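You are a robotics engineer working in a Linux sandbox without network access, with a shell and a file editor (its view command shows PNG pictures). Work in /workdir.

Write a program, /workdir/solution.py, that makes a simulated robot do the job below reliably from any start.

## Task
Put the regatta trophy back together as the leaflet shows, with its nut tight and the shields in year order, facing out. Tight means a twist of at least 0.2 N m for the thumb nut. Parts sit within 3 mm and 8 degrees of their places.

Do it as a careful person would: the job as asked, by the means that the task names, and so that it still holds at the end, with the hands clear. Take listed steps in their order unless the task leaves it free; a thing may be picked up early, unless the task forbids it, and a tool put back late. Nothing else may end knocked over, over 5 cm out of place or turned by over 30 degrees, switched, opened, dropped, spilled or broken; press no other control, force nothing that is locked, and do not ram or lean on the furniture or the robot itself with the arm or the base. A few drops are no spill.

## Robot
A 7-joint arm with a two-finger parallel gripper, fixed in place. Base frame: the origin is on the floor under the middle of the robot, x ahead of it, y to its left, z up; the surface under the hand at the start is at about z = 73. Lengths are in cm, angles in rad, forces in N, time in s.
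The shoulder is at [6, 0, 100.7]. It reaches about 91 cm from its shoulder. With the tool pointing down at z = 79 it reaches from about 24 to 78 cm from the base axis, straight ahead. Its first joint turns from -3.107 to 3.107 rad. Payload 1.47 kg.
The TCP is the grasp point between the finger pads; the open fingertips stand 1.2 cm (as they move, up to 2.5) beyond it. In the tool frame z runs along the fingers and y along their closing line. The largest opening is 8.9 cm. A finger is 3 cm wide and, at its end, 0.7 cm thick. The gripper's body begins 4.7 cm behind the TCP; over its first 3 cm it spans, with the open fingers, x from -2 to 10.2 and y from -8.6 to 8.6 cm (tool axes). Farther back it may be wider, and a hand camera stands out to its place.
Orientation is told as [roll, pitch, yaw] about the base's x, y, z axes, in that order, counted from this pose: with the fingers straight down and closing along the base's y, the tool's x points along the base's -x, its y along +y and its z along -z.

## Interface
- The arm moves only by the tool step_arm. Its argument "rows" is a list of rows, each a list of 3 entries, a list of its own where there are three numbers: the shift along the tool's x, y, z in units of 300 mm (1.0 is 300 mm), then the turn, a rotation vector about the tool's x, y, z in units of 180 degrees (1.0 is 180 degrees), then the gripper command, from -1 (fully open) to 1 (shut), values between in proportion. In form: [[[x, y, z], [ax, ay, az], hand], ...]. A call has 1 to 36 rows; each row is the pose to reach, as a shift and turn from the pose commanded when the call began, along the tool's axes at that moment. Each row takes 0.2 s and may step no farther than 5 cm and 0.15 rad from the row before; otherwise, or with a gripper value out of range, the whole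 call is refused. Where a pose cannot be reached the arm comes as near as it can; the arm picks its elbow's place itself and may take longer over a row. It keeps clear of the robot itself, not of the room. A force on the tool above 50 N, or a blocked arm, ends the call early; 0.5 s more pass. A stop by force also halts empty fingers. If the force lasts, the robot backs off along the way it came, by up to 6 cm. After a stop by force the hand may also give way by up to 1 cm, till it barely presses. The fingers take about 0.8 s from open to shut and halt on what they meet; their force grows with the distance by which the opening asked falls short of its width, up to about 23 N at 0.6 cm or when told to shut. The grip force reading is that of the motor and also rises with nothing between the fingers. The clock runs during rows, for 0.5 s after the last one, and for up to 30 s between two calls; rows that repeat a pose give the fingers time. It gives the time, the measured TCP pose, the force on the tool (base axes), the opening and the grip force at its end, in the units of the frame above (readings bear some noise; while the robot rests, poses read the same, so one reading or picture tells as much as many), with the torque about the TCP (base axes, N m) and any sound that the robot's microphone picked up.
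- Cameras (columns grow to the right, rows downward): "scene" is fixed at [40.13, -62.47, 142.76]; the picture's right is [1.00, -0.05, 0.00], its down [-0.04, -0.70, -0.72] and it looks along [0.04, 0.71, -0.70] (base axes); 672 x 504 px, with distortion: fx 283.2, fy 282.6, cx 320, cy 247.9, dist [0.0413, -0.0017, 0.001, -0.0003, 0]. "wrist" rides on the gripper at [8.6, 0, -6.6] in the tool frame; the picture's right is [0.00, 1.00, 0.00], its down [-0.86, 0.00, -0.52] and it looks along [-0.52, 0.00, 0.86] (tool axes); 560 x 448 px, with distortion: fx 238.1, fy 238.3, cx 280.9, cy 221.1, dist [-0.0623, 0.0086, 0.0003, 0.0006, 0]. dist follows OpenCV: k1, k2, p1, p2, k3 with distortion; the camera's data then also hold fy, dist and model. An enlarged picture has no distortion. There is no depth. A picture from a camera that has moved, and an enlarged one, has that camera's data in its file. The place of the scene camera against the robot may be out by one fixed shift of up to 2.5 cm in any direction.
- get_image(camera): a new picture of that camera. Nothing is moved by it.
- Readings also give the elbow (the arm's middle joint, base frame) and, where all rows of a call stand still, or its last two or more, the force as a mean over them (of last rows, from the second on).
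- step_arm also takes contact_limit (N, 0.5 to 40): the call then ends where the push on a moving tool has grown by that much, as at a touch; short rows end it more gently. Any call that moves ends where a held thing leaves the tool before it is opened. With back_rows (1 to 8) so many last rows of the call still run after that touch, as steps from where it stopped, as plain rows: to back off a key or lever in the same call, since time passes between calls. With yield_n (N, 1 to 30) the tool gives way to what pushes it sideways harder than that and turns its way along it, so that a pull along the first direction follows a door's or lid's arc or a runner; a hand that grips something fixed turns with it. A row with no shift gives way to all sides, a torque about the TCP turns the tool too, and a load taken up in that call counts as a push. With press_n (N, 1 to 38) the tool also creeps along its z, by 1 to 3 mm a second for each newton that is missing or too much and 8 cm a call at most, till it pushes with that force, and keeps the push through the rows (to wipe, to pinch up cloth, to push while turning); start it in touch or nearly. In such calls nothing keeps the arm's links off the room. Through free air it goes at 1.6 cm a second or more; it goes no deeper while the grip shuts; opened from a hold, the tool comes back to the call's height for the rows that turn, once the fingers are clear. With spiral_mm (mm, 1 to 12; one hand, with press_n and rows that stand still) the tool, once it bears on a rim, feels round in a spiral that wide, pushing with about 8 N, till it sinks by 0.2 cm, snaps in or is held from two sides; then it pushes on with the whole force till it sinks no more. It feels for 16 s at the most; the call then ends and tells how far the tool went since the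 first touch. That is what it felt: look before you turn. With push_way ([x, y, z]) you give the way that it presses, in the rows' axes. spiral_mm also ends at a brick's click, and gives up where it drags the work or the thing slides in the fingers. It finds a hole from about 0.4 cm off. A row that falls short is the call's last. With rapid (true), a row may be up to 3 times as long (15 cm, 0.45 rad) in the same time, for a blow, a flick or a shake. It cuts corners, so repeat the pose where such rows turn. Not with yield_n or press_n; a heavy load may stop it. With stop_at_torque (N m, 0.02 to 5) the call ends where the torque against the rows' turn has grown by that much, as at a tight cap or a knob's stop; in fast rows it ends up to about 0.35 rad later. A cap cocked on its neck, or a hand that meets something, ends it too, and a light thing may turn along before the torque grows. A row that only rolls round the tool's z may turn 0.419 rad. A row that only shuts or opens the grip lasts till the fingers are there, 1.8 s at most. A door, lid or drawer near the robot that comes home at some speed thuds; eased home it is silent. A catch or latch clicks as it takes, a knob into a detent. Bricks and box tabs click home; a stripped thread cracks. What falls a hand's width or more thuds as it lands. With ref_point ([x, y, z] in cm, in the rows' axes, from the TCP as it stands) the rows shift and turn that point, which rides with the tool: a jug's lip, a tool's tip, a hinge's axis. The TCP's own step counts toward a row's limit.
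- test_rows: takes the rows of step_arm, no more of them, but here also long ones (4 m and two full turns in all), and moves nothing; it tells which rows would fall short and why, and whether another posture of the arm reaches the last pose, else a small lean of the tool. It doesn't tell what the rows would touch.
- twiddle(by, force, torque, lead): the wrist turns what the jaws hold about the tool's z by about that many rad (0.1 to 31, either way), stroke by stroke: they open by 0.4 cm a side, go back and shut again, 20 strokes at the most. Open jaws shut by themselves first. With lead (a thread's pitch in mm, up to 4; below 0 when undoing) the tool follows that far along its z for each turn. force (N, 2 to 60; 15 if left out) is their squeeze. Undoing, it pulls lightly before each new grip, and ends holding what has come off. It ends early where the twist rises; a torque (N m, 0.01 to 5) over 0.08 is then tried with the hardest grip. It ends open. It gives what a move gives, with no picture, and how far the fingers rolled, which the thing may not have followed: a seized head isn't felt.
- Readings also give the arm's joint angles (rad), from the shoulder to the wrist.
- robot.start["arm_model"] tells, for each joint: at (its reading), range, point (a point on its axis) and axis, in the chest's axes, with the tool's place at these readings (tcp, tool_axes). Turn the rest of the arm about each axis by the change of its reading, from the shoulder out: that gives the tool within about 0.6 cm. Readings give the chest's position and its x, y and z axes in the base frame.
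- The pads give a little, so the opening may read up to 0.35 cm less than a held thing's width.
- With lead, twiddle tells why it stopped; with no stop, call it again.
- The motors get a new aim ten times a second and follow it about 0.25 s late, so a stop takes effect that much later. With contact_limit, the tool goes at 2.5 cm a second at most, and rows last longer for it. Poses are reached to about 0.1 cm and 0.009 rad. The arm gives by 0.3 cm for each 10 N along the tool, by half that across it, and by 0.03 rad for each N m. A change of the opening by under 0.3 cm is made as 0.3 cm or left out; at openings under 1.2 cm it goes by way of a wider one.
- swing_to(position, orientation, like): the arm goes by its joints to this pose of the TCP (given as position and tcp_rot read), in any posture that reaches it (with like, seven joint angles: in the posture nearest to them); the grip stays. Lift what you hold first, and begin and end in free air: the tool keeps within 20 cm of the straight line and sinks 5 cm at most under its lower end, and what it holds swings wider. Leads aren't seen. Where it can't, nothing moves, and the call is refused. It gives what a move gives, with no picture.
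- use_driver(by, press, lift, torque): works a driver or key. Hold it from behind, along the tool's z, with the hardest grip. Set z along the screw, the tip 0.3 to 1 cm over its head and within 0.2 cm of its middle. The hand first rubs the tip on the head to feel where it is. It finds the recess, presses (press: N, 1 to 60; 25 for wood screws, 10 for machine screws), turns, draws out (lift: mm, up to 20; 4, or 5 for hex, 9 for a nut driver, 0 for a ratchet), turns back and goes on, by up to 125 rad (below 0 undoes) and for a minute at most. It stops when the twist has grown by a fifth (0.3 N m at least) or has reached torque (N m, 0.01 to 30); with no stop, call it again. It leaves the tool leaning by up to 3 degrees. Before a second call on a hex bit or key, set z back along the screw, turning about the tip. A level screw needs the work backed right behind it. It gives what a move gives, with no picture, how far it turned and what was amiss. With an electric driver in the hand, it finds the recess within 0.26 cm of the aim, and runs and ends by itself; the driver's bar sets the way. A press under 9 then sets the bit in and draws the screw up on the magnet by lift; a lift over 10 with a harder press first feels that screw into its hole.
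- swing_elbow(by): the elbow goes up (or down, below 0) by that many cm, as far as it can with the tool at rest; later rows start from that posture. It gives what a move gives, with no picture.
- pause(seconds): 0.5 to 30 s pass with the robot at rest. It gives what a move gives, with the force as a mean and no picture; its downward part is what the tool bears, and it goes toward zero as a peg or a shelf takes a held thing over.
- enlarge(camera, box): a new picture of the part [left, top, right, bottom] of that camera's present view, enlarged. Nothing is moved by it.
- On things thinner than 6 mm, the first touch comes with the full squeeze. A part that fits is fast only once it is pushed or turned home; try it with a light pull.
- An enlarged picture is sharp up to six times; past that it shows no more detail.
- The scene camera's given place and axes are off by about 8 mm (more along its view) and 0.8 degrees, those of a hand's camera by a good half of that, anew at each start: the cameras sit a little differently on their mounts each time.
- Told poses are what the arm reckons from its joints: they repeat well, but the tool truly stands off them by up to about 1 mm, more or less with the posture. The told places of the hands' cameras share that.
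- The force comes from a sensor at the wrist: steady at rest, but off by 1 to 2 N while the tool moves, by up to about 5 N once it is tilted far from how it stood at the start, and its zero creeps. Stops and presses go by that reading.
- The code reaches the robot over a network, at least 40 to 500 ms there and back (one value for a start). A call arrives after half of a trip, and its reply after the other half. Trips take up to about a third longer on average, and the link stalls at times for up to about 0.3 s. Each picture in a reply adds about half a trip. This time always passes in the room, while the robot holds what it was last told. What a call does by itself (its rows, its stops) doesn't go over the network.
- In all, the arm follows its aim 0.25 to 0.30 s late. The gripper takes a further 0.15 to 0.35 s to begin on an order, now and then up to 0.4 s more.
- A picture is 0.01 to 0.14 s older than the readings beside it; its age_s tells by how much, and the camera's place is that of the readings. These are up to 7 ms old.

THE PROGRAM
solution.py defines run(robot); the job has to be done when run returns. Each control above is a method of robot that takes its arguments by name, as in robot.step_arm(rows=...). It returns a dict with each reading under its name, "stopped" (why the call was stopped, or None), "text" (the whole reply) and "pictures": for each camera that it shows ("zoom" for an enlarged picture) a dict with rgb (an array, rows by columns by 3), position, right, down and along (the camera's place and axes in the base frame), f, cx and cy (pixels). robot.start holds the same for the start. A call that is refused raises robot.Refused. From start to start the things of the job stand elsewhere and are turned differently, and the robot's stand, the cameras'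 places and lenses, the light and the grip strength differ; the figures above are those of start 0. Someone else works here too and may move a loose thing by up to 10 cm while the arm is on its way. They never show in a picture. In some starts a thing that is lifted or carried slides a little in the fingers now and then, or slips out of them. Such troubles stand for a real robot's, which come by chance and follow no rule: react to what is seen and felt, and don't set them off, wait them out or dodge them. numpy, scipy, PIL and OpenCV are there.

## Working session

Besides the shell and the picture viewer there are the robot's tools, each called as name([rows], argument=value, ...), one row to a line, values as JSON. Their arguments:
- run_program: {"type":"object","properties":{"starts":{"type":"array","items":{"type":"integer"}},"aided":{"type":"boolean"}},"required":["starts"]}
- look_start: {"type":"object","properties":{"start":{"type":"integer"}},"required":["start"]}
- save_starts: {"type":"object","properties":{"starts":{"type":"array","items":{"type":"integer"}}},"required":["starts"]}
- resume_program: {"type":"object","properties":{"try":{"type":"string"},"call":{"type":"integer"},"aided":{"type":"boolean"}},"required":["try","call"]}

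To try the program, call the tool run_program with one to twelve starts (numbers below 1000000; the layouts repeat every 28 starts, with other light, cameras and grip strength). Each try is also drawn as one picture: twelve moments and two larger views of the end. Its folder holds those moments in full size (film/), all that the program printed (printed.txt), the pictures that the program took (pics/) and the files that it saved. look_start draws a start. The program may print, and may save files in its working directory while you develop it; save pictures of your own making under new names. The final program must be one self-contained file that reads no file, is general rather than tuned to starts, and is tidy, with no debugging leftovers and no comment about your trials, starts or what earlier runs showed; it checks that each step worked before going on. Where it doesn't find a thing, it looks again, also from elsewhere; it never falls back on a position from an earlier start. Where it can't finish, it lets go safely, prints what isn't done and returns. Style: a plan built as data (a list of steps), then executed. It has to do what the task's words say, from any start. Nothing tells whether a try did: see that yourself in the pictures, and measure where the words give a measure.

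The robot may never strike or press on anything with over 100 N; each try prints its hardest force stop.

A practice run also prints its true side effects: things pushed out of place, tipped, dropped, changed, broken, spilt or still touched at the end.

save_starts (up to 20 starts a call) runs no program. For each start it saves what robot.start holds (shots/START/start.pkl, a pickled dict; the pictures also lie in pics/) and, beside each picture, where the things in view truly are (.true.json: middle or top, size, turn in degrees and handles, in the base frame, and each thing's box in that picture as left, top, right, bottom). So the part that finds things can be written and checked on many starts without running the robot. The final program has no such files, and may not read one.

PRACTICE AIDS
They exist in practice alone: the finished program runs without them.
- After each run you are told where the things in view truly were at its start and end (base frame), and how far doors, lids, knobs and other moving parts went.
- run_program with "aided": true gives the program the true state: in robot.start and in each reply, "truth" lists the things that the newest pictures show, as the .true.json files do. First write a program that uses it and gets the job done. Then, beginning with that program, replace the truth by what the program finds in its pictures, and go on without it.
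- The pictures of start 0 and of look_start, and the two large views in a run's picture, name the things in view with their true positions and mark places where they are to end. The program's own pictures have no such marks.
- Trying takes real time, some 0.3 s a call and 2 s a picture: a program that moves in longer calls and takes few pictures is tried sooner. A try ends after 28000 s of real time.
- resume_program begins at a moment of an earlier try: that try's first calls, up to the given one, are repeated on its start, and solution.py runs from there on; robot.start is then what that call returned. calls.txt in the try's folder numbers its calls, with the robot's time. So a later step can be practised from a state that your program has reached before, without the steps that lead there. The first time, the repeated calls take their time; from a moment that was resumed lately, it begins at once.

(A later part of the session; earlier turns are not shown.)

```bash
cd /workdir && cat src/a_head.py src/d_parts.py
```

```text
"""Puts the regatta trophy back together, step by step as its leaflet shows.

Lengths are in cm, angles in rad, forces in N.  A pose is a 4 x 4 matrix.
"""
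from collections import namedtuple
from contextlib import suppress
from functools import lru_cache
from itertools import cycle, product

import cv2
import numpy as np
from scipy.optimize import linear_sum_assignment
from scipy.signal import detrend
from scipy.spatial import ConvexHull
from scipy.spatial.transform import Rotation

TABLE = 73.0
UP = np.array([0.0, 0.0, 1.0])


class Trouble(Exception):
    """Something did not go as planned."""


class Refusal(Trouble):
    """The robot would not do what it was told."""


class Defeat(Exception):
    """The job cannot be finished."""


class Missing(Trouble):
    """A thing is not where it was believed to be."""

    def __init__(self, thing, news="is not where it was"):
        super().__init__(f"the {thing.name} {news}")
        self.thing = thing


# ---------------------------------------------------------------- poses

def pose(position=(0, 0, 0), turn=(0, 0, 0)):
    """The pose with this position and this rotation vector."""
    T = np.eye(4)
    T[:3, :3] = cv2.Rodrigues(np.array(turn, float))[0]
    T[:3, 3] = position
    return T


def upright(x=0.0, y=0.0, z=0.0, yaw=0.0):
    return pose((x, y, z), (0, 0, yaw))


def inverse(T):
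    out = np.eye(4)
    out[:3, :3] = T[:3, :3].T
    out[:3, 3] = -T[:3, :3].T @ T[:3, 3]
    return out


def apply(T, points):
    return np.asarray(points, float) @ T[:3, :3].T + T[:3, 3]


def turn_of(T):
    return Rotation.from_matrix(T[:3, :3]).as_rotvec()


def yaw_of(T):
    return float(np.arctan2(-T[0, 1], T[1, 1]))


def raised(T, height):
    return pose((0, 0, height)) @ T


def slid(T, goal):
    """A pose, slid and turned on level ground to where another is."""
    out = upright(yaw=yaw_of(goal @ inverse(T))) @ T
    out[:2, 3] = goal[:2, 3]
    return out


def wrap(angle):
    return (angle + np.pi) % (2 * np.pi) - np.pi


def unit(v):
    return v / np.maximum(np.linalg.norm(v, axis=-1, keepdims=True), 1e-12)


def highest(entries):
    """Of some tuples, the one that begins with the greatest number."""
    return max(entries, key=lambda entry: entry[0])


def gap_between(A, B):
    """Distance and angle from one pose to another."""
    D = inverse(A) @ B
    return float(np.linalg.norm(D[:3, 3])), float(np.linalg.norm(turn_of(D)))


DOWNWARD = pose(turn=(0, np.pi, 0))


def tool_pose(position, yaw, lean=0.0):
    """The tool pointing down; a lean above 0 lifts the side that bears the camera."""
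    return upright(*position, yaw) @ pose(turn=(0, lean, 0)) @ DOWNWARD


class Frame:
    """A pose within a parent frame.  A fit moves `local` about the expected pose, `home`."""

    def __init__(self, local=np.eye(4), parent=None):
        self.put(local, parent)

    def put(self, local, parent=None):
        self.local, self.home, self.parent = local, local, parent

    @property
    def pose(self):
        return self.local if self.parent is None else self.parent.pose @ self.local

    @property
    def chain(self):
        return [self] + ([] if self.parent is None else self.parent.chain)


# ---------------------------------------------------------------- the hand

def fingertips(width):
    """How far the fingertips stand beyond the TCP at this opening."""
    return float(np.sqrt(5.5 ** 2 - (width / 2 - 0.9) ** 2) - 3.0)


@lru_cache(maxsize=None)
def fingers(width):
    """The fingers at this opening, and the palm."""
    inner, tip = width / 2, fingertips(width)
    pad = plate([(-1.3, tip), (1.3, tip), (1.6, tip - 0.3), (1.6, tip - 3.9), (-1.6, tip - 3.9),
                 (-1.6, tip - 0.3)], 0.35) + (0, inner + 0.35, 0)
    back = box(0.85, (inner + 0.7, inner + 1.35), (tip - 4.0, tip - 1.0))
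    link = np.vstack([box(1.3, (inner + 0.4, inner + 1.6), (tip - 4.9, tip - 3.9)),
                      box(1.3, (1.4, 2.8), (-6.5, -6.0))])
    knuckle = np.vstack([box(0.7, (inner + 0.9, inner + 1.6), (tip - 4.9, tip - 3.9)),
                         box(0.7, (inner + 1.6, min(inner + 5.2, 8.6)), (tip - 8.2, tip - 5.7))])
    return Shape([solid * (1, side, 1) for solid in (pad, back, link, knuckle) for side in (1, -1)]
                 + [box(2.1, 4.8, (-7.0, -4.7))], spacing=0.4)


GRIPPER = Shape([np.vstack([oblong(0, 0, 2.1, 4.8, -4.7), oblong(0, 0, 2.5, 5.1, -7.0),
                            oblong(0, 0, 3.7, 4.3, -15.5)]),
                 turned((4.0, -15.5), (4.8, -26.0), count=12),
                 box((-5.5, -3.2), 1.7, (-12.4, -8.1)),
                 box(1.0, 5.5, (-17.5, -15.5)),
                 plate([(7.2, -7.5), (9.6, -6.1), (11.3, -8.9), (8.9, -10.3)], 1.4),
                 plate([(3.3, -12.0), (3.9, -12.9), (8.6, -9.4), (8.0, -8.5)], 0.6)], spacing=0.6)

# A grip is the tool's pose in a thing's frame and the width there.  Its slack tells how far the
# thing is likely to be off in the fingers, along and about the tool's three axes.
Grip = namedtuple("Grip", "tool width cost slack")
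BY_FACES = (0.06, 0.02, 0.06, 0.005, 0.008, 0.008)
BY_SIDES = (0.08, 0.04, 0.08, 0.01, 0.015, 0.015)
BY_EDGES = (0.2, 0.2, 0.2, 0.04, 0.04, 0.04)
LEANS = np.radians((0, 15, 25, 35, 45, -15, -33))
OVER = np.radians((-35, 45, 55))  # leans of the grips that turn a thing over by a right angle
THIN = 1.2  # a part that is narrower than this between the fingers shows the camera only its edge


def pinch(x, y, low, width, yaw, lean, setback=0.0):
    """The tool's pose with the pads' middle over x, y and their lowest point at `low`.

    The setback moves the pads toward the side that the hand leans to.
    """
    height = low + 1.6 * np.cos(lean) + 1.6 * abs(np.sin(lean)) - 0.12 * abs(np.sin(2 * lean))
    pads = tool_pose((np.sign(lean) * setback, 0, height), 0, lean)
    return upright(x, y, 0, yaw) @ pads @ pose((0, 0, 1.6 - fingertips(width)))


def pinches(x, low, width, yaws=(0, np.pi), cost=0.0, leans=LEANS):
    return [Grip(pinch(x, 0, low, width, yaw, lean), width, cost, BY_FACES if width < THIN else BY_SIDES)
            for yaw in yaws for lean in leans]


# ---------------------------------------------------------------- the things

# A sort of thing.  Its origin is where it bears on what carries it.  Its rests are the poses in
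# which it can lie on level ground, and its perches those in which it can balance there.  A round
# one is the same however it is turned about its z.  The sag is how it tips under its own weight
# within the play of a slot.
Kind = namedtuple("Kind", "shape rests perches grips round sag", defaults=([np.eye(4)], [], [], False, np.eye(4)))


def leanings(kind):
    """Poses, some twenty degrees apart, in which a part may lean on something."""
    if kind.round:
        ups = [(np.sin(tilt), 0, np.cos(tilt)) for tilt in np.radians((20, 45, 65, 115, 135, 160))]
    else:
        ups = [(x, side * y, z) for tilt, count in ((0.3, 6), (0.75, 8), (1.2, 12))
               for x, z, y in circle(np.sin(tilt), np.cos(tilt), count) for side in (1, -1)]
    return [resting(kind.shape, up) for up in ups]


def ring(profile, hole, low):
    top, radius = profile[-1][1], max(radius for radius, _ in profile)
    shape = Shape([turned(*profile)], [(circle(hole, top, 24), UP), (circle(hole, 0, 24), -UP)], spacing=0.15)
    rests = [np.eye(4), pose((-top / 2, 0, radius), (0, np.pi / 2, 0))]
    if len(profile) > 2:
        rests.append(pose((0, 0, top), (np.pi, 0, 0)))
    over = [Grip(inverse(rest) @ pinch(0, 0, 0.15, 2 * radius, 0, lean, max(2.4 - radius, 0)),
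                 2 * radius, 0.8, BY_SIDES) for rest in rests[::2] for lean in OVER]
    return Kind(shape, rests, [], pinches(0, low, 2 * radius, [0]) + over, True)


def flat(shape, grips, heights, others, sag=0.0):
    """A part that stands in a slot, or lies on either side.

    Lying, it is taken by its edges: across it at one of the heights, to be stood up, or along one
    of the other lines (a height on its axis and an angle), to be laid down elsewhere.
    """
    hull = ConvexHull(shape.vertices)
    sides = np.diff(shape.vertices[hull.simplices], axis=1)
    areas = np.linalg.norm(np.cross(sides[:, 0], sides[:, 1]), axis=1)
    holds = [(height, np.pi * (lean < 0), lean) for height in heights for lean in OVER]
    holds += [(height, angle + yaw, lean) for height, angle in others for yaw in (0, np.pi) for lean in (0, 0.45)]
    rests, grips = [], list(grips)
    for side in (1, -1):
        *normal, offset = hull.equations[np.argmax(areas * (side * hull.equations[:, 1] > 0.9))]
        up = -np.array(normal)
        ahead = unit(UP - up[2] * up)
        rest = pose((0, 0, -offset))
        rest[:3, :3] = ahead, np.cross(up, ahead), up
        rests.append(rest)
        for height, yaw, lean in holds:
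            place = (*apply(rest, (0, 0, height))[:2], 0.06)
            setback = 1.45 * (abs(np.sin(lean)) - np.cos(lean))
            x, y, z = apply(inverse(pinch(*place, 0.0, yaw, lean, setback)) @ rest, shape.points).T
            between = y[(np.abs(x) < 1.5) & (z < fingertips(0.0))]
            width, middle = round(np.ptp(between), 1), (between.max() + between.min()) / 2
            tool = pinch(*place, width, yaw, lean, setback) @ pose((0, middle, 0))
            grips.append(Grip(inverse(rest) @ tool, width, 1.0 + 0.1 * (height != heights[0]), BY_EDGES))
    rim = ConvexHull(shape.vertices[:, ::2])
    perches = [resting(shape, (-x, 0, -z)) for (x, z, _), ends in zip(rim.equations, rim.points[rim.simplices])
               if np.linalg.norm(ends[0] - ends[1]) > 1.2]
    return Kind(shape, rests, perches, grips, sag=pose(turn=(0, sag, 0)))


def rod(start, end, radius):
    """A round bar between two points of the x-z plane."""
    (x, z), (far_x, far_z) = start, end
    lie = pose((x, 0, z), (0, np.arctan2(far_x - x, far_z - z), 0))
    return apply(lie, turned((radius, 0), (radius, np.hypot(far_x - x, far_z - z)), count=20))


def tab(half_width, depth):
    return np.vstack([box(half_width, 0.2, (0.15 - depth, 0)), oblong(0, 0, half_width, 0.1, -depth)])


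DECK = np.array([(x, side * y, 2.6) for side in (1, -1) for x, y in
                 ((-10.9, 0), (-8.8, 1.23), (-6.05, 2.12), (-2.5, 2.63), (1.55, 2.79), (5.5, 2.59), (9.25, 2.07))])
KEEL = DECK * (0.84, 0.675, 0) + (0.43, 0, 0)
SHEET = pose((0, -9.6, 0), (np.arctan2(26.5, 15.1), 0, 0))  # the leaflet's printed face

PLINTH = Kind(Shape([np.vstack([oblong(0, 0, 11.8, 6.3, 0), oblong(0, 0, 11.2, 5.7, 3.4)]),
                     np.vstack([box(0.39, 0.39, (3.4, 13.0)), oblong(0, 0, 0.29, 0.29, 13.25)]) + (0, 0.7, 0),
                     turned((0.3, 13.25), (0.3, 14.35), (0.2, 14.5), count=20) + (0, 0.7, 0)],
                    [(oblong(4.2 * i, -4.5, 1.24, 0.36, 3.4), UP) for i in range(-2, 3)], spacing=0.2))
STRIP = Kind(Shape([box(14.0, 2.5, (0, 2.0))]))
BLOCK = Kind(Shape([box(10.5, 4.5, (0, 4.4))]))
LEAFLET = Kind(Shape([apply(SHEET, box(21.0, (0, 30.5), (-0.1, 0)))],
                     [(apply(SHEET, oblong(12.6, 4.75, 6.5, 3.4, 0)), SHEET[:3, 2])], spacing=0.5))
FURNITURE = Kind(Shape([box((-70, 130), (4.0, 30), (18.0, 23.5)),  # in the leaflet's frame: window sill,
                        box((12, 42), (5.5, 24), (23, 64)),  # the cup on it,
                        box((-130, 130), (21, 30), (0, 64))], spacing=2.0))  # wall
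CLUTTER = Kind(Shape([box((-130, -44), (-18.5, 21), (0, 7.5)),  # likewise, all the room that till boxes may take,
                      box((-130, -54), (-11, 21), (0, 15)),  # their aerials,
                      box((-130, -58), (0, 21), (0, 45)),  # their notice,
                      box((56, 130), (-45, 21), (0, 17))], spacing=2.0))  # and bottles
TIER = ring([(2.9, 0), (2.9, 1.2), (2.6, 1.8)], 0.62, 0.1)
BELL = ring([(2.3, 0), (2.3, 0.9), (1.4, 1.6)], 0.62, 0.05)
COLUMN = ring([(1.3, 0), (1.3, 2.6)], 0.62, 1.1)
DISC = ring([(1.7, 0), (2.5, 0.4), (2.5, 1.2)], 0.62, 0.3)
NUT = ring([(0.8, 0), (1.35, 0.4), (1.35, 1.4)], 0.33, 0.35)
HULL = Kind(Shape([np.vstack([DECK, KEEL])],
                  [(oblong(x, 0, half_x, half_y, 2.6), UP) for x, half_x, half_y in
                   ((-6.0, 0.85, 0.26), (-2.9, 0.76, 0.26), (0, 0.48, 0.48), (7.6, 0.85, 0.26))], spacing=0.15),
            grips=pinches(0.6, 0.8, 5.5))
SHIELD = flat(Shape([plate([(-1.1, 0), (1.1, 0), (1.7, 1.0), (1.7, 3.2), (-1.7, 3.2), (-1.7, 1.0)], 0.19),
                     tab(1.1, 1.2)], spacing=0.12),
              pinches(0, 0.5, 0.4) + pinches(0, 1.0, 0.4, cost=0.2), (2.6, 1.9), [(2.1, 0), (1.0, np.pi / 2)])
RUDDER = flat(Shape([box(1.05, 0.48, (0, 1.57)), rod((-1.05, 0.92), (-3.6, 1.19), 0.18), tab(0.8, 4.0)],
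                    spacing=0.12),
              pinches(0, 0.3, 1.0) + pinches(0, 0.6, 1.0, cost=0.6),
              (1.19,), [(1.19, 0), (-2.2, 0), (-1.2, np.pi / 2)])
MAINSAIL = flat(Shape([box(0.89, 0.38, (0, 0.38)), turned((0.29, 0.38), (0.29, 13.45), (0.1, 13.7), count=20),
                       rod((0.29, 2.2), (8.15, 2.2), 0.17), tab(0.7, 2.2),
                       plate([(0.29, 2.36), (7.86, 2.36), (5.05, 8.02), (0.84, 13.03), (0.29, 13.03)], 0.145)],
                      spacing=0.15),
                pinches(2.2, 7.3, 0.3, leans=LEANS[:1]) + pinches(2.8, 7.3, 0.3, leans=LEANS[1:]),
                (6.5, 2.3), [(6.5, 0), (-1.7, 0)], sag=0.033)
JIB = flat(Shape([box(0.97, 0.38, (0, 0.38)), tab(0.8, 2.2),
                  plate([(-0.85, 0.38), (0.85, 0.38), (1.9, 1.3), (1.9, 10.05), (-4.0, 1.3)], 0.15)], spacing=0.15),
           pinches(-0.2, 3.8, 0.3) + pinches(0, 5.0, 0.3, cost=0.1) + pinches(0.4, 7.3, 0.3, cost=0.5),
           (1.45, 4.0), [(1.45, 0), (-1.7, 0)])
PILLAR = Kind(Shape([turned((8.0, -30.0), (8.0, 10.0), count=12)], spacing=3.0))  # the arm's own, up to its shoulder

# A hue is the log of red and of blue over green.
ENAMELS = {"red shield": (1.15, -0.45), "white shield": (0.18, -0.18), "blue shield": (0.0, 0.45),
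           "yellow shield": (0.38, -1.9), "green shield": (-0.3, -0.85)}
HUES = ENAMELS | {"round tier": (0.1, -0.1), "bell foot": (0.1, -0.15), "column": (-0.15, 0.55),
                  "sea disc": (-1.1, -0.1), "thumb nut": (0.33, -0.95)}
STRIP_SLOTS = [upright(5.6 * i, 0, 2.0) for i in range(-2, 3)]
RIG = {"rudder": (RUDDER, upright(1.42, -3.05, 4.4)),  # what stands in the block, and in which slot
       "mainsail": (MAINSAIL, upright(-8.15, 2.9, 4.4)), "jib": (JIB, upright(7.95, 2.95, 4.4))}
LOOSE = {"plinth": PLINTH, "leaflet": LEAFLET, "block": BLOCK, "strip": STRIP, "hull": HULL, "sea disc": DISC,
         "round tier": TIER, "bell foot": BELL, "column": COLUMN, "thumb nut": NUT}
HALF_TURN = upright(yaw=np.pi)


class Thing(Frame):
    """One thing in the room, where it is believed to be."""

    def __init__(self, name, kind, local=np.eye(4), parent=None):
        super().__init__(local, parent)
        self.name, self.kind, self.shape, self.hue = name, kind, kind.shape, HUES.get(name)

    @property
    def corners(self):
        return apply(self.pose, self.shape.vertices)

    @property
    def middle(self):
        return apply(self.pose, self.shape.middle)

    @property
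    def standing(self):
        return self.pose[2, 2] > 0.9

    @property
    def held(self):
        return not isinstance(self.chain[-1], Thing)
```

```bash
cd /workdir && cat src/g_sight.py
```

```text
# ---------------------------------------------------------------- seeing

# Slacks: how far a pose is likely to be off, along and about its three axes.
STILL = (0.1, 0.1, 0.04, 0.002, 0.002, 0.006)  # a thing on the table that has not stirred
STANDING = (0.6, 0.6, 0.04, 0.002, 0.002, 0.06)  # one that may have
FALLEN = (0.6, 0.6, 0.2, 0.06, 0.06, 0.1)  # a part that has come down by itself
SPOTTED = (1.0, 1.0, 0.04, 0.002, 0.002, 0.1)  # a thing on level ground, after a quick look
LEANING = (1.0, 1.0, 0.15, 0.15, 0.15, 0.15)  # a part that is not at rest on it
SEATED = (0.06, 0.06, 0.03, 0.04, 0.03, 0.03)  # a part in its seat
EDGE_ON = (0.06, 0.06, 0.03, 0.04, 0.002, 0.03)  # the same, where the camera cannot see it tip
LET_GO = (0.1, 0.1, 0.3, 0.06, 0.05, 0.04)  # a part that has just been let go in its seat
ASIDE = (0.1, 0.3, 0.1, 0.002, 0.002, 0.002)  # the fingers, as the camera sees them
WOBBLE = (0.04, 0.04, 0.04, 0.001, 0.001, 0.001)  # a told camera pose
MOUNTING = (0.8, 0.8, 0.8, 0.01, 0.01, 0.01)  # the camera on its bracket
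ROUGH = (1.2, 0.9, 0.6, 0.4, 0.3, 0.2)  # how far edges are sought, round by round
COARSE = (0.6, 0.4, 0.25, 0.15, 0.08, 0.05, 0.05)
FINE = (0.15, 0.08, 0.05, 0.05)
SEEN, SURE = 0.52, 0.65  # the least support for a thing that is expected, and for one that is not
SWEEPS = (55, 1), (42, -1), (62, -1), (48, 1)  # the radius of a sweep, and the side that the camera is on
SIDELONG = (0, -0.4), (0, -0.2), (np.pi, 0.9), (0.5, -0.4), (-0.5, -0.4), (np.pi, 0.7), (0, 0)  # turns and leans
FROM_ABOVE = [(turn, lean, 0.45, -0.35) for size, lean in ((1.57, 0.1), (0.6, 0.3), (2.6, -0.2)) for turn in (size, -size)]
ASLANT = [(turn, -0.35, -0.15) for turn in (1.9, -1.9, 0.0, 3.14, 1.0, -1.0)]
LETTERED = 0.08  # the least ripple of log brightness across a year
ALL_ROUND = upright(30, 10, TABLE), (65, 90)  # the middle and the span of all that the arm reaches
WORKTOP = upright(-5, -15), (60, 36)  # the same for the table, in the leaflet's frame


def about(slack, T):
    """A slack that is given along the room's axes, along those of a pose."""
    return np.sqrt(np.square(np.reshape(slack, (2, 3))) @ np.square(T[:3, :3])).ravel()


class Eye:
    """The camera on the hand."""

    def __init__(self, arm):
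        self.arm, self.mount = arm, Frame()
        self.lens = View(arm.robot.start["pictures"]["wrist"], self.mount)
        self.on_tool = inverse(arm.hand.pose) @ self.lens.local

    def look(self, points=None, margin=0.0):
        """A new picture; enlarged to these points and a margin round them, if they are given."""
        arm = self.arm
        if points is None:
            picture = arm.robot.get_image(camera="wrist")["pictures"]["wrist"]
        else:
            around = (points[:, None] + margin * np.vstack([np.eye(3), -np.eye(3)])).reshape(-1, 3)
            pixels = self.lens.project(around, arm.hand.pose @ self.on_tool @ self.mount.local)
            low, high = np.clip([pixels.min(0), pixels.max(0)], 0, self.lens.size)
            half = self.lens.size * max(((high - low) / self.lens.size).max(), 0.2) / 2
            middle = np.clip((low + high) / 2, half, self.lens.size - half)
            corners = [int(value) for value in np.r_[middle - half, middle + half]]
            picture = arm.robot.enlarge(camera="wrist", box=corners)["pictures"]["zoom"]
        view = View(picture, self.mount, things=arm.things)
        arm.align(view.local @ inverse(self.on_tool))
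        view.hand = [(fingers(arm.width), arm.hand.pose)]
        return view

    def centre(self):
        """Finds where the middle between the empty fingers lies for the camera."""
        arm = self.arm
        pads = Thing("pads", Kind(Shape(fingers(arm.width).corners[:2], spacing=0.15)), parent=arm.hand)
        view = self.look(pads.corners, 1.0)
        view.hand = view.things = ()
        fit([(view, pads)], {pads: ASIDE}, (0.3, 0.2, 0.15, 0.1) + FINE[1:])
        if view.support(pads) > 0.7:
            self.on_tool = pose((0, -pads.local[1, 3], 0)) @ self.on_tool
            arm.align(view.local @ inverse(self.on_tool))

    def go(self, T):
        """Takes the hand to a pose in free air, if the arm can get there."""
        arm = self.arm
        stance = arm.posture(T, 0.0, arm.width)
        if not stance or arm.clearance(T, arm.width, arm.cargo(), stance.angles) < 2.5:
            return False
        try:
            arm.travel(stance)
        except Missing:
            raise
        except Trouble:
            return False
        return True

    def visit(self, point, distance, yaw, leans):
        """Takes the camera to where it sees the point from this distance, clear of the fingers."""
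        for lean in leans:
            T = tool_pose((0, 0, 0), yaw, lean)
            T[:3, 3] = point - apply(T @ self.on_tool, distance * unit(np.array([0.0, -0.25, 1.0])))
            if self.go(T):
                return True
        return False

    def look_round(self, point, distance, points, margin, aslant=False):
        """Pictures that show these points, with the camera on different sides: from above, or aslant."""
        views, heading = [], self.arm.linkage.bearing(point)
        for turn, *leans in ASLANT if aslant else FROM_ABOVE:
            if len(views) < 2 + aslant and any(self.visit(point, distance + extra, heading + turn, leans)
                                               for extra in (0, 8)):
                view = self.look(points, margin)
                views += [view] * bool(view.shows(points).mean() > 0.1)
        return views

    def sweep(self, radius, side):
        """Pictures of all that lies before the robot, from high up."""
        arm, views = self.arm, []
        arm.rise(max(TABLE + 37 - arm.hand.pose[2, 3], 0))
        bearings = np.radians(np.arange(-50, 101, 25))
        if arm.linkage.bearing(arm.hand.pose[:3, 3]) > bearings.mean():
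            bearings = bearings[::-1]
        for bearing in bearings:
            x, y = arm.linkage.shoulder[:2] + radius * np.array([np.cos(bearing), np.sin(bearing)])
            if self.go(tool_pose((x, y, TABLE + 40), bearing + side * 1.57, 0.3)):
                views.append(self.look())
        return views


class Scout:
    """Finds the things and keeps track of them."""

    def __init__(self, arm):
        self.arm, self.eye = arm, Eye(arm)
        self.things = {name: Thing(name, kind) for name, kind in LOOSE.items()}
        self.shields = [Thing(name, SHIELD, slot, self.things["strip"]) for name, slot in zip(ENAMELS, STRIP_SLOTS)]
        rig = [Thing(name, kind, slot @ kind.sag, self.things["block"]) for name, (kind, slot) in RIG.items()]
        self.things.update({thing.name: thing for thing in self.shields + rig})
        self.calibrated, self.sweeps = False, cycle(SWEEPS)

    def group(self, thing):
        """This thing and what stands on it."""
        return [other for other in self.things.values() if thing in other.chain]

    def enter(self, thing, known=True):
        """Enters a thing, with what stands on it, among those that the arm minds; or strikes it out."""
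        group = self.group(thing)
        self.arm.things[:] = [other for other in self.arm.things if other not in group] + (group if known else [])

    def refit(self, views, thing, reaches=COARSE, slack=None):
        """Fits a thing, and all that stands together with it, to the pictures."""
        root = thing.chain[-1]
        group, tries = self.group(root), []
        start = [other.local for other in group]
        loose = STANDING if root.standing and root.home[2, 3] < TABLE + 0.1 else FALLEN
        for freedom, rounds, favour in ((STILL, FINE, 0.03), (loose, reaches, 0.0)):
            for other, local in zip(group, start):
                other.local = local
            slacks = dict.fromkeys(group, SEATED) | {root: about(freedom, root.home)} | (slack or {})
            fit([(view, other) for view in views for other in group], slacks, rounds)
            tries.append((support(views, group) + support(views, [thing]) + 2 * favour,
                          [other.local for other in group]))
        for other, local in zip(group, highest(tries)[1]):
            other.local = local
        root.home = slid(root.home, root.local)
        if thing.parent and support(views, [thing]) < 0.75:
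            self.retilt(views, thing, slacks[thing])

    @staticmethod
    def retilt(views, part, slack):
        """Fits a part in its seat anew from several tilts, as it may lean any way there."""
        tries = [(support(views, [part]) + 0.03, part.local)]
        for tilt in circle(0.035, 0, 6):
            part.local = part.home @ pose(turn=tilt)
            fit([(view, part) for view in views], {part: slack}, FINE)
            tries.append((support(views, [part]), part.local))
        part.local = highest(tries)[1]

    def confirm(self, views, thing, reaches=COARSE, slack=None):
        """Refits a thing that has to be where it is believed to be, as has all that carries it."""
        root = thing.chain[-1]
        before = {other: (other.home, other.local) for other in self.group(root)}
        self.refit(views, thing, reaches, slack)
        for other in dict.fromkeys([root, thing]):
            if support(views, self.group(other)) < SEEN:
                for member, (home, local) in before.items():
                    member.home, member.local = home, local
                raise Missing(other)

    def merit(self, views, thing):
        """How well the pictures bear a thing out, by its edges and colour, and how well it could be there."""
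        merit = support(views, self.group(thing))
        if thing.kind.round:
            top = circle(0.95, thing.shape.vertices[:, 2].max() + 0.03, 16)
            hues = [hue for hue in (view.hue(thing, top) for view in views) if hue is not None]
            stray = min((np.linalg.norm(hue - thing.hue) for hue in hues), default=0.0)
            merit -= 0.5 * np.clip(stray - 0.35, 0, 0.6)
        if thing.parent:
            return merit + 0.05 - 0.5 * max(gap_between(thing.home, thing.local)[0] - 0.6, 0)
        points = apply(raised(thing.pose, 0.3), 0.7 * thing.shape.points[::4] + 0.3 * thing.shape.middle)
        gap = min((other.shape.distance(apply(inverse(other.pose), points), 1.0)
                   for other in self.arm.things if thing not in other.chain), default=1.0)
        return merit - 0.4 * (gap < -0.25)

    def places(self, views, thing, ground, span, rests, floor=None):
        """Where a thing may be lying within a level area, by a quick look."""
        found = []
        for rest in rests:
            thing.put(rest)
            spins = not (thing.kind.round and abs(rest[2, 2]) > 0.9)
            count = 3 if floor or len(rests) > 12 else 8
            found += [(T @ rest, None) for T in scan(views, self.group(thing), ground, span, spins, count, floor)]
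        return found

    def rank(self, views, thing, places):
        """Fits a thing at each of these places.  Gives the merits and the fitted places, the best first."""
        mount, group, ranking = self.eye.mount, self.group(thing), []
        mounting = mount.local
        self.enter(thing)
        for local, parent in places:
            thing.put(local, parent)
            near = [view for view in views if view.shows(thing.corners, thing).mean() > 0.1]
            level = not parent and any(rest[2, :3] @ local[2, :3] > 0.9999 for rest in thing.kind.rests)
            slack = {thing: LET_GO if parent else about(SPOTTED if level else LEANING, local)}
            if not self.calibrated:
                mount.local, slack[mount] = mounting, MOUNTING
            fit([(view, other) for view in near for other in group], slack, ROUGH[2 * self.calibrated:])
            fitted = slid(local, thing.local) if level else thing.local
            ranking.append((self.merit(near, thing) - 0.1 * (len(near) < 2), fitted, parent, mount.local))
        ranking.sort(key=lambda entry: -entry[0])
        mount.local = ranking[0][3]
        return [entry[:3] for entry in ranking]

    def single_out(self, thing, ranking, least=SURE):
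        """Looks closely at the likeliest places for a thing.  Tells whether it is at one of them."""
        places, radius = [place for merit, *place in ranking if merit > least - 0.25], thing.shape.radius
        for _ in range(3):
            if not places:
                break
            thing.put(*places[0])
            point, points = thing.middle, thing.corners
            views = self.eye.look_round(point, 23 + radius, points, 4.0)
            if thing.kind.perches or not thing.standing:
                views += self.eye.look_round(point, 23 + radius, points, 4.0, aslant=True)
            gaps = [np.linalg.norm(apply(Frame(*place).pose, thing.shape.middle) - point) for place in places]
            thing.put(*self.rank(views, thing, [place for place, gap in zip(places, gaps) if gap < radius + 2])[0][1:])
            self.refit(views, thing, slack={thing: LET_GO} if thing.parent else None)
            if self.merit(views, thing) > least:
                if thing.kind is SHIELD and not thing.parent:
                    self.read_shields(views, [thing])
                return True
            places = [place for place, gap in zip(places, gaps) if gap >= radius + 2]
        return False

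    def find(self, views, thing, ground, span):
        """Puts a thing at its likeliest place on the table.  Tells whether it is there."""
        places = self.places(views, thing, ground, span, [np.eye(4)])
        if thing.kind is PLINTH:  # it looks much the same from behind
            places += [(T @ HALF_TURN, None) for T, _ in places[:3]]
        ranking = self.rank(views, thing, places)
        best, T, _ = ranking[0]
        rival = max((merit for merit, other, _ in ranking if max(gap_between(T, other)) > 1), default=0.0)
        thing.put(T)
        if self.calibrated:
            found = best > max(0.7, rival + 0.2) or self.single_out(thing, ranking, SURE - 0.05)
        else:
            found = best > max(SEEN, rival + 0.08)
        self.enter(thing, found)
        return found

    def searches(self, point, kind):
        """Ever wider searches round a point: the pictures, the ground that they cover, and the poses to look for."""
        area = upright(*point[:2], TABLE)
        views = self.eye.look_round(area[:3, 3], 40, apply(area, circle(19, 0)), 1.0)
        yield views, area, (22, 22), kind.rests
        if kind.grips:
            views += self.eye.look_round(area[:3, 3], 40, apply(area, circle(14, 0)), 1.0, aslant=True)
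            yield views, area, (20, 20), kind.rests + kind.perches
            yield views, area, (16, 16), leanings(kind)
        for sweep in SWEEPS[:3]:
            yield self.eye.sweep(*sweep), self.things["leaflet"].pose @ WORKTOP[0], WORKTOP[1], kind.rests + kind.perches

    def seek(self, thing, hints=()):
        """Looks for a thing that is not where it was; hints are seats that it may have dropped into."""
        was, point = (thing.local, thing.parent), thing.middle
        tall = not thing.kind.grips
        self.enter(thing, tall)
        for count, (views, ground, span, rests) in enumerate(self.searches(point, thing.kind)):
            places = self.places(views, thing, ground, span, rests)
            for floor in map(self.things.get, ("plinth", "strip", "block", "hull") * (not tall and len(rests) < 12)):
                *half, top = np.abs(floor.shape.corners[0]).max(0)
                if floor is not thing and floor.standing:
                    places += self.places(views, thing, raised(floor.pose, top), half, rests, floor)
            if self.single_out(thing, self.rank(views, thing, places + list(hints)), SURE + 0.02 * (1 - count)):
                return
            thing.put(*was)
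            self.enter(thing, tall)
        raise Defeat(f"the {thing.name} is nowhere to be seen")

    def calibrate(self):
        """Finds how the camera sits on its bracket, from pictures of the plinth from all sides."""
        plinth, mount, views = self.things["plinth"], self.eye.mount, []
        heading = self.arm.linkage.bearing(plinth.middle)
        for turn, lean in ((0.9, 0), (1.6, 0.5), (2.4, -0.1), (3.14, 0.6), (3.9, -0.1), (4.7, 0.5), (5.4, 0)):
            if self.eye.visit(apply(plinth.pose, (0, 0, 4)), 27, heading + turn, (lean, 0.2)):
                view, tries = self.eye.look(plinth.corners, 1.5), []
                for x, y, _ in [(0, 0, 0), *circle(1.3, 0, 8)]:
                    view.local = pose((x, y, 0)) @ view.home
                    fit([(view, plinth)], {view: (1, 1, 1, 0.02, 0.02, 0.02)}, ROUGH + (0.1,))
                    tries.append((view.support(plinth), view.local))
                best, view.local = highest(tries)
                if best > SEEN:
                    views.append(view)
                slack = {mount: MOUNTING, plinth: (3, 3, 0.03, 0.001, 0.001, 0.1)} | dict.fromkeys(views, WOBBLE)
                fit([(view, plinth) for view in views], slack, (0.1, 0.1, 0.05))
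        if len(views) < 4 or max(gap_between(view.home, view.local)[0] for view in views) > 0.25:
            raise Trouble("the pictures of the plinth do not agree")
        plinth.put(slid(plinth.home, plinth.local))
        self.calibrated = True

    @staticmethod
    def read_shields(views, shields):
        """Turns each shield so that its year is on its -y side, and tells them apart by their enamels.

        Gives the number of years that show.
        """
        faces = [[face for face in (view.face(shield) for view in views) if face] for shield in shields]
        if not all(faces):
            return 0
        places, misfits, years = [], [], 0
        for shield, (ripple, side, hue) in zip(shields, map(highest, faces)):
            front = ripple > LETTERED
            places.append((shield.home @ (HALF_TURN if front == (side > 0) else np.eye(4)), shield.parent))
            misfits.append([np.square(hue - other.hue).sum() if front else 0.01 * (other is not shield)
                            for other in shields])
            years += front
        for i, j in zip(*linear_sum_assignment(misfits)):
            shields[j].put(*places[i])
        return years

    def read_row(self, base):
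        """Reads the shields that stand in a row on a base.  Tells whether enough of their years have shown."""
        views, row = [], np.vstack([shield.corners for shield in self.shields])
        for first, side in product((0, 2, 4), (1.57, -1.57)):
            if any(self.eye.visit(row.mean(0), distance, yaw_of(base.pose) + side + turn, [lean])
                   for (turn, lean), distance in product(SIDELONG[first:], (26, 33))):
                views.append(self.eye.look(row, 2.5))
                self.confirm(views[-1:], base)
                if self.read_shields(views, self.shields) >= len(self.shields) - 1:
                    return True
        return False

    def survey(self):
        """Looks for the things that are not yet known, in one sweep.  Tells whether all are known now."""
        arm, things = self.arm, self.things
        if not self.calibrated:
            del arm.things[:], arm.bounds[1:]
        views = self.eye.sweep(*next(self.sweeps))
        if not self.calibrated:
            for name in ("plinth", "leaflet", "block"):
                if not self.find(views, things[name], *ALL_ROUND):
                    raise Trouble(f"the {name} is not in sight")
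            arm.bounds[1:] = [Thing("furniture", kind, parent=things["leaflet"]) for kind in (FURNITURE, CLUTTER)]
            self.calibrate()
            for name in ("leaflet", "block"):
                self.refit(views, things[name], ROUGH)
        ground, span = things["leaflet"].pose @ WORKTOP[0], WORKTOP[1]
        return all([things[name] in arm.things or self.find(views, things[name], ground, span) for name in LOOSE])
```

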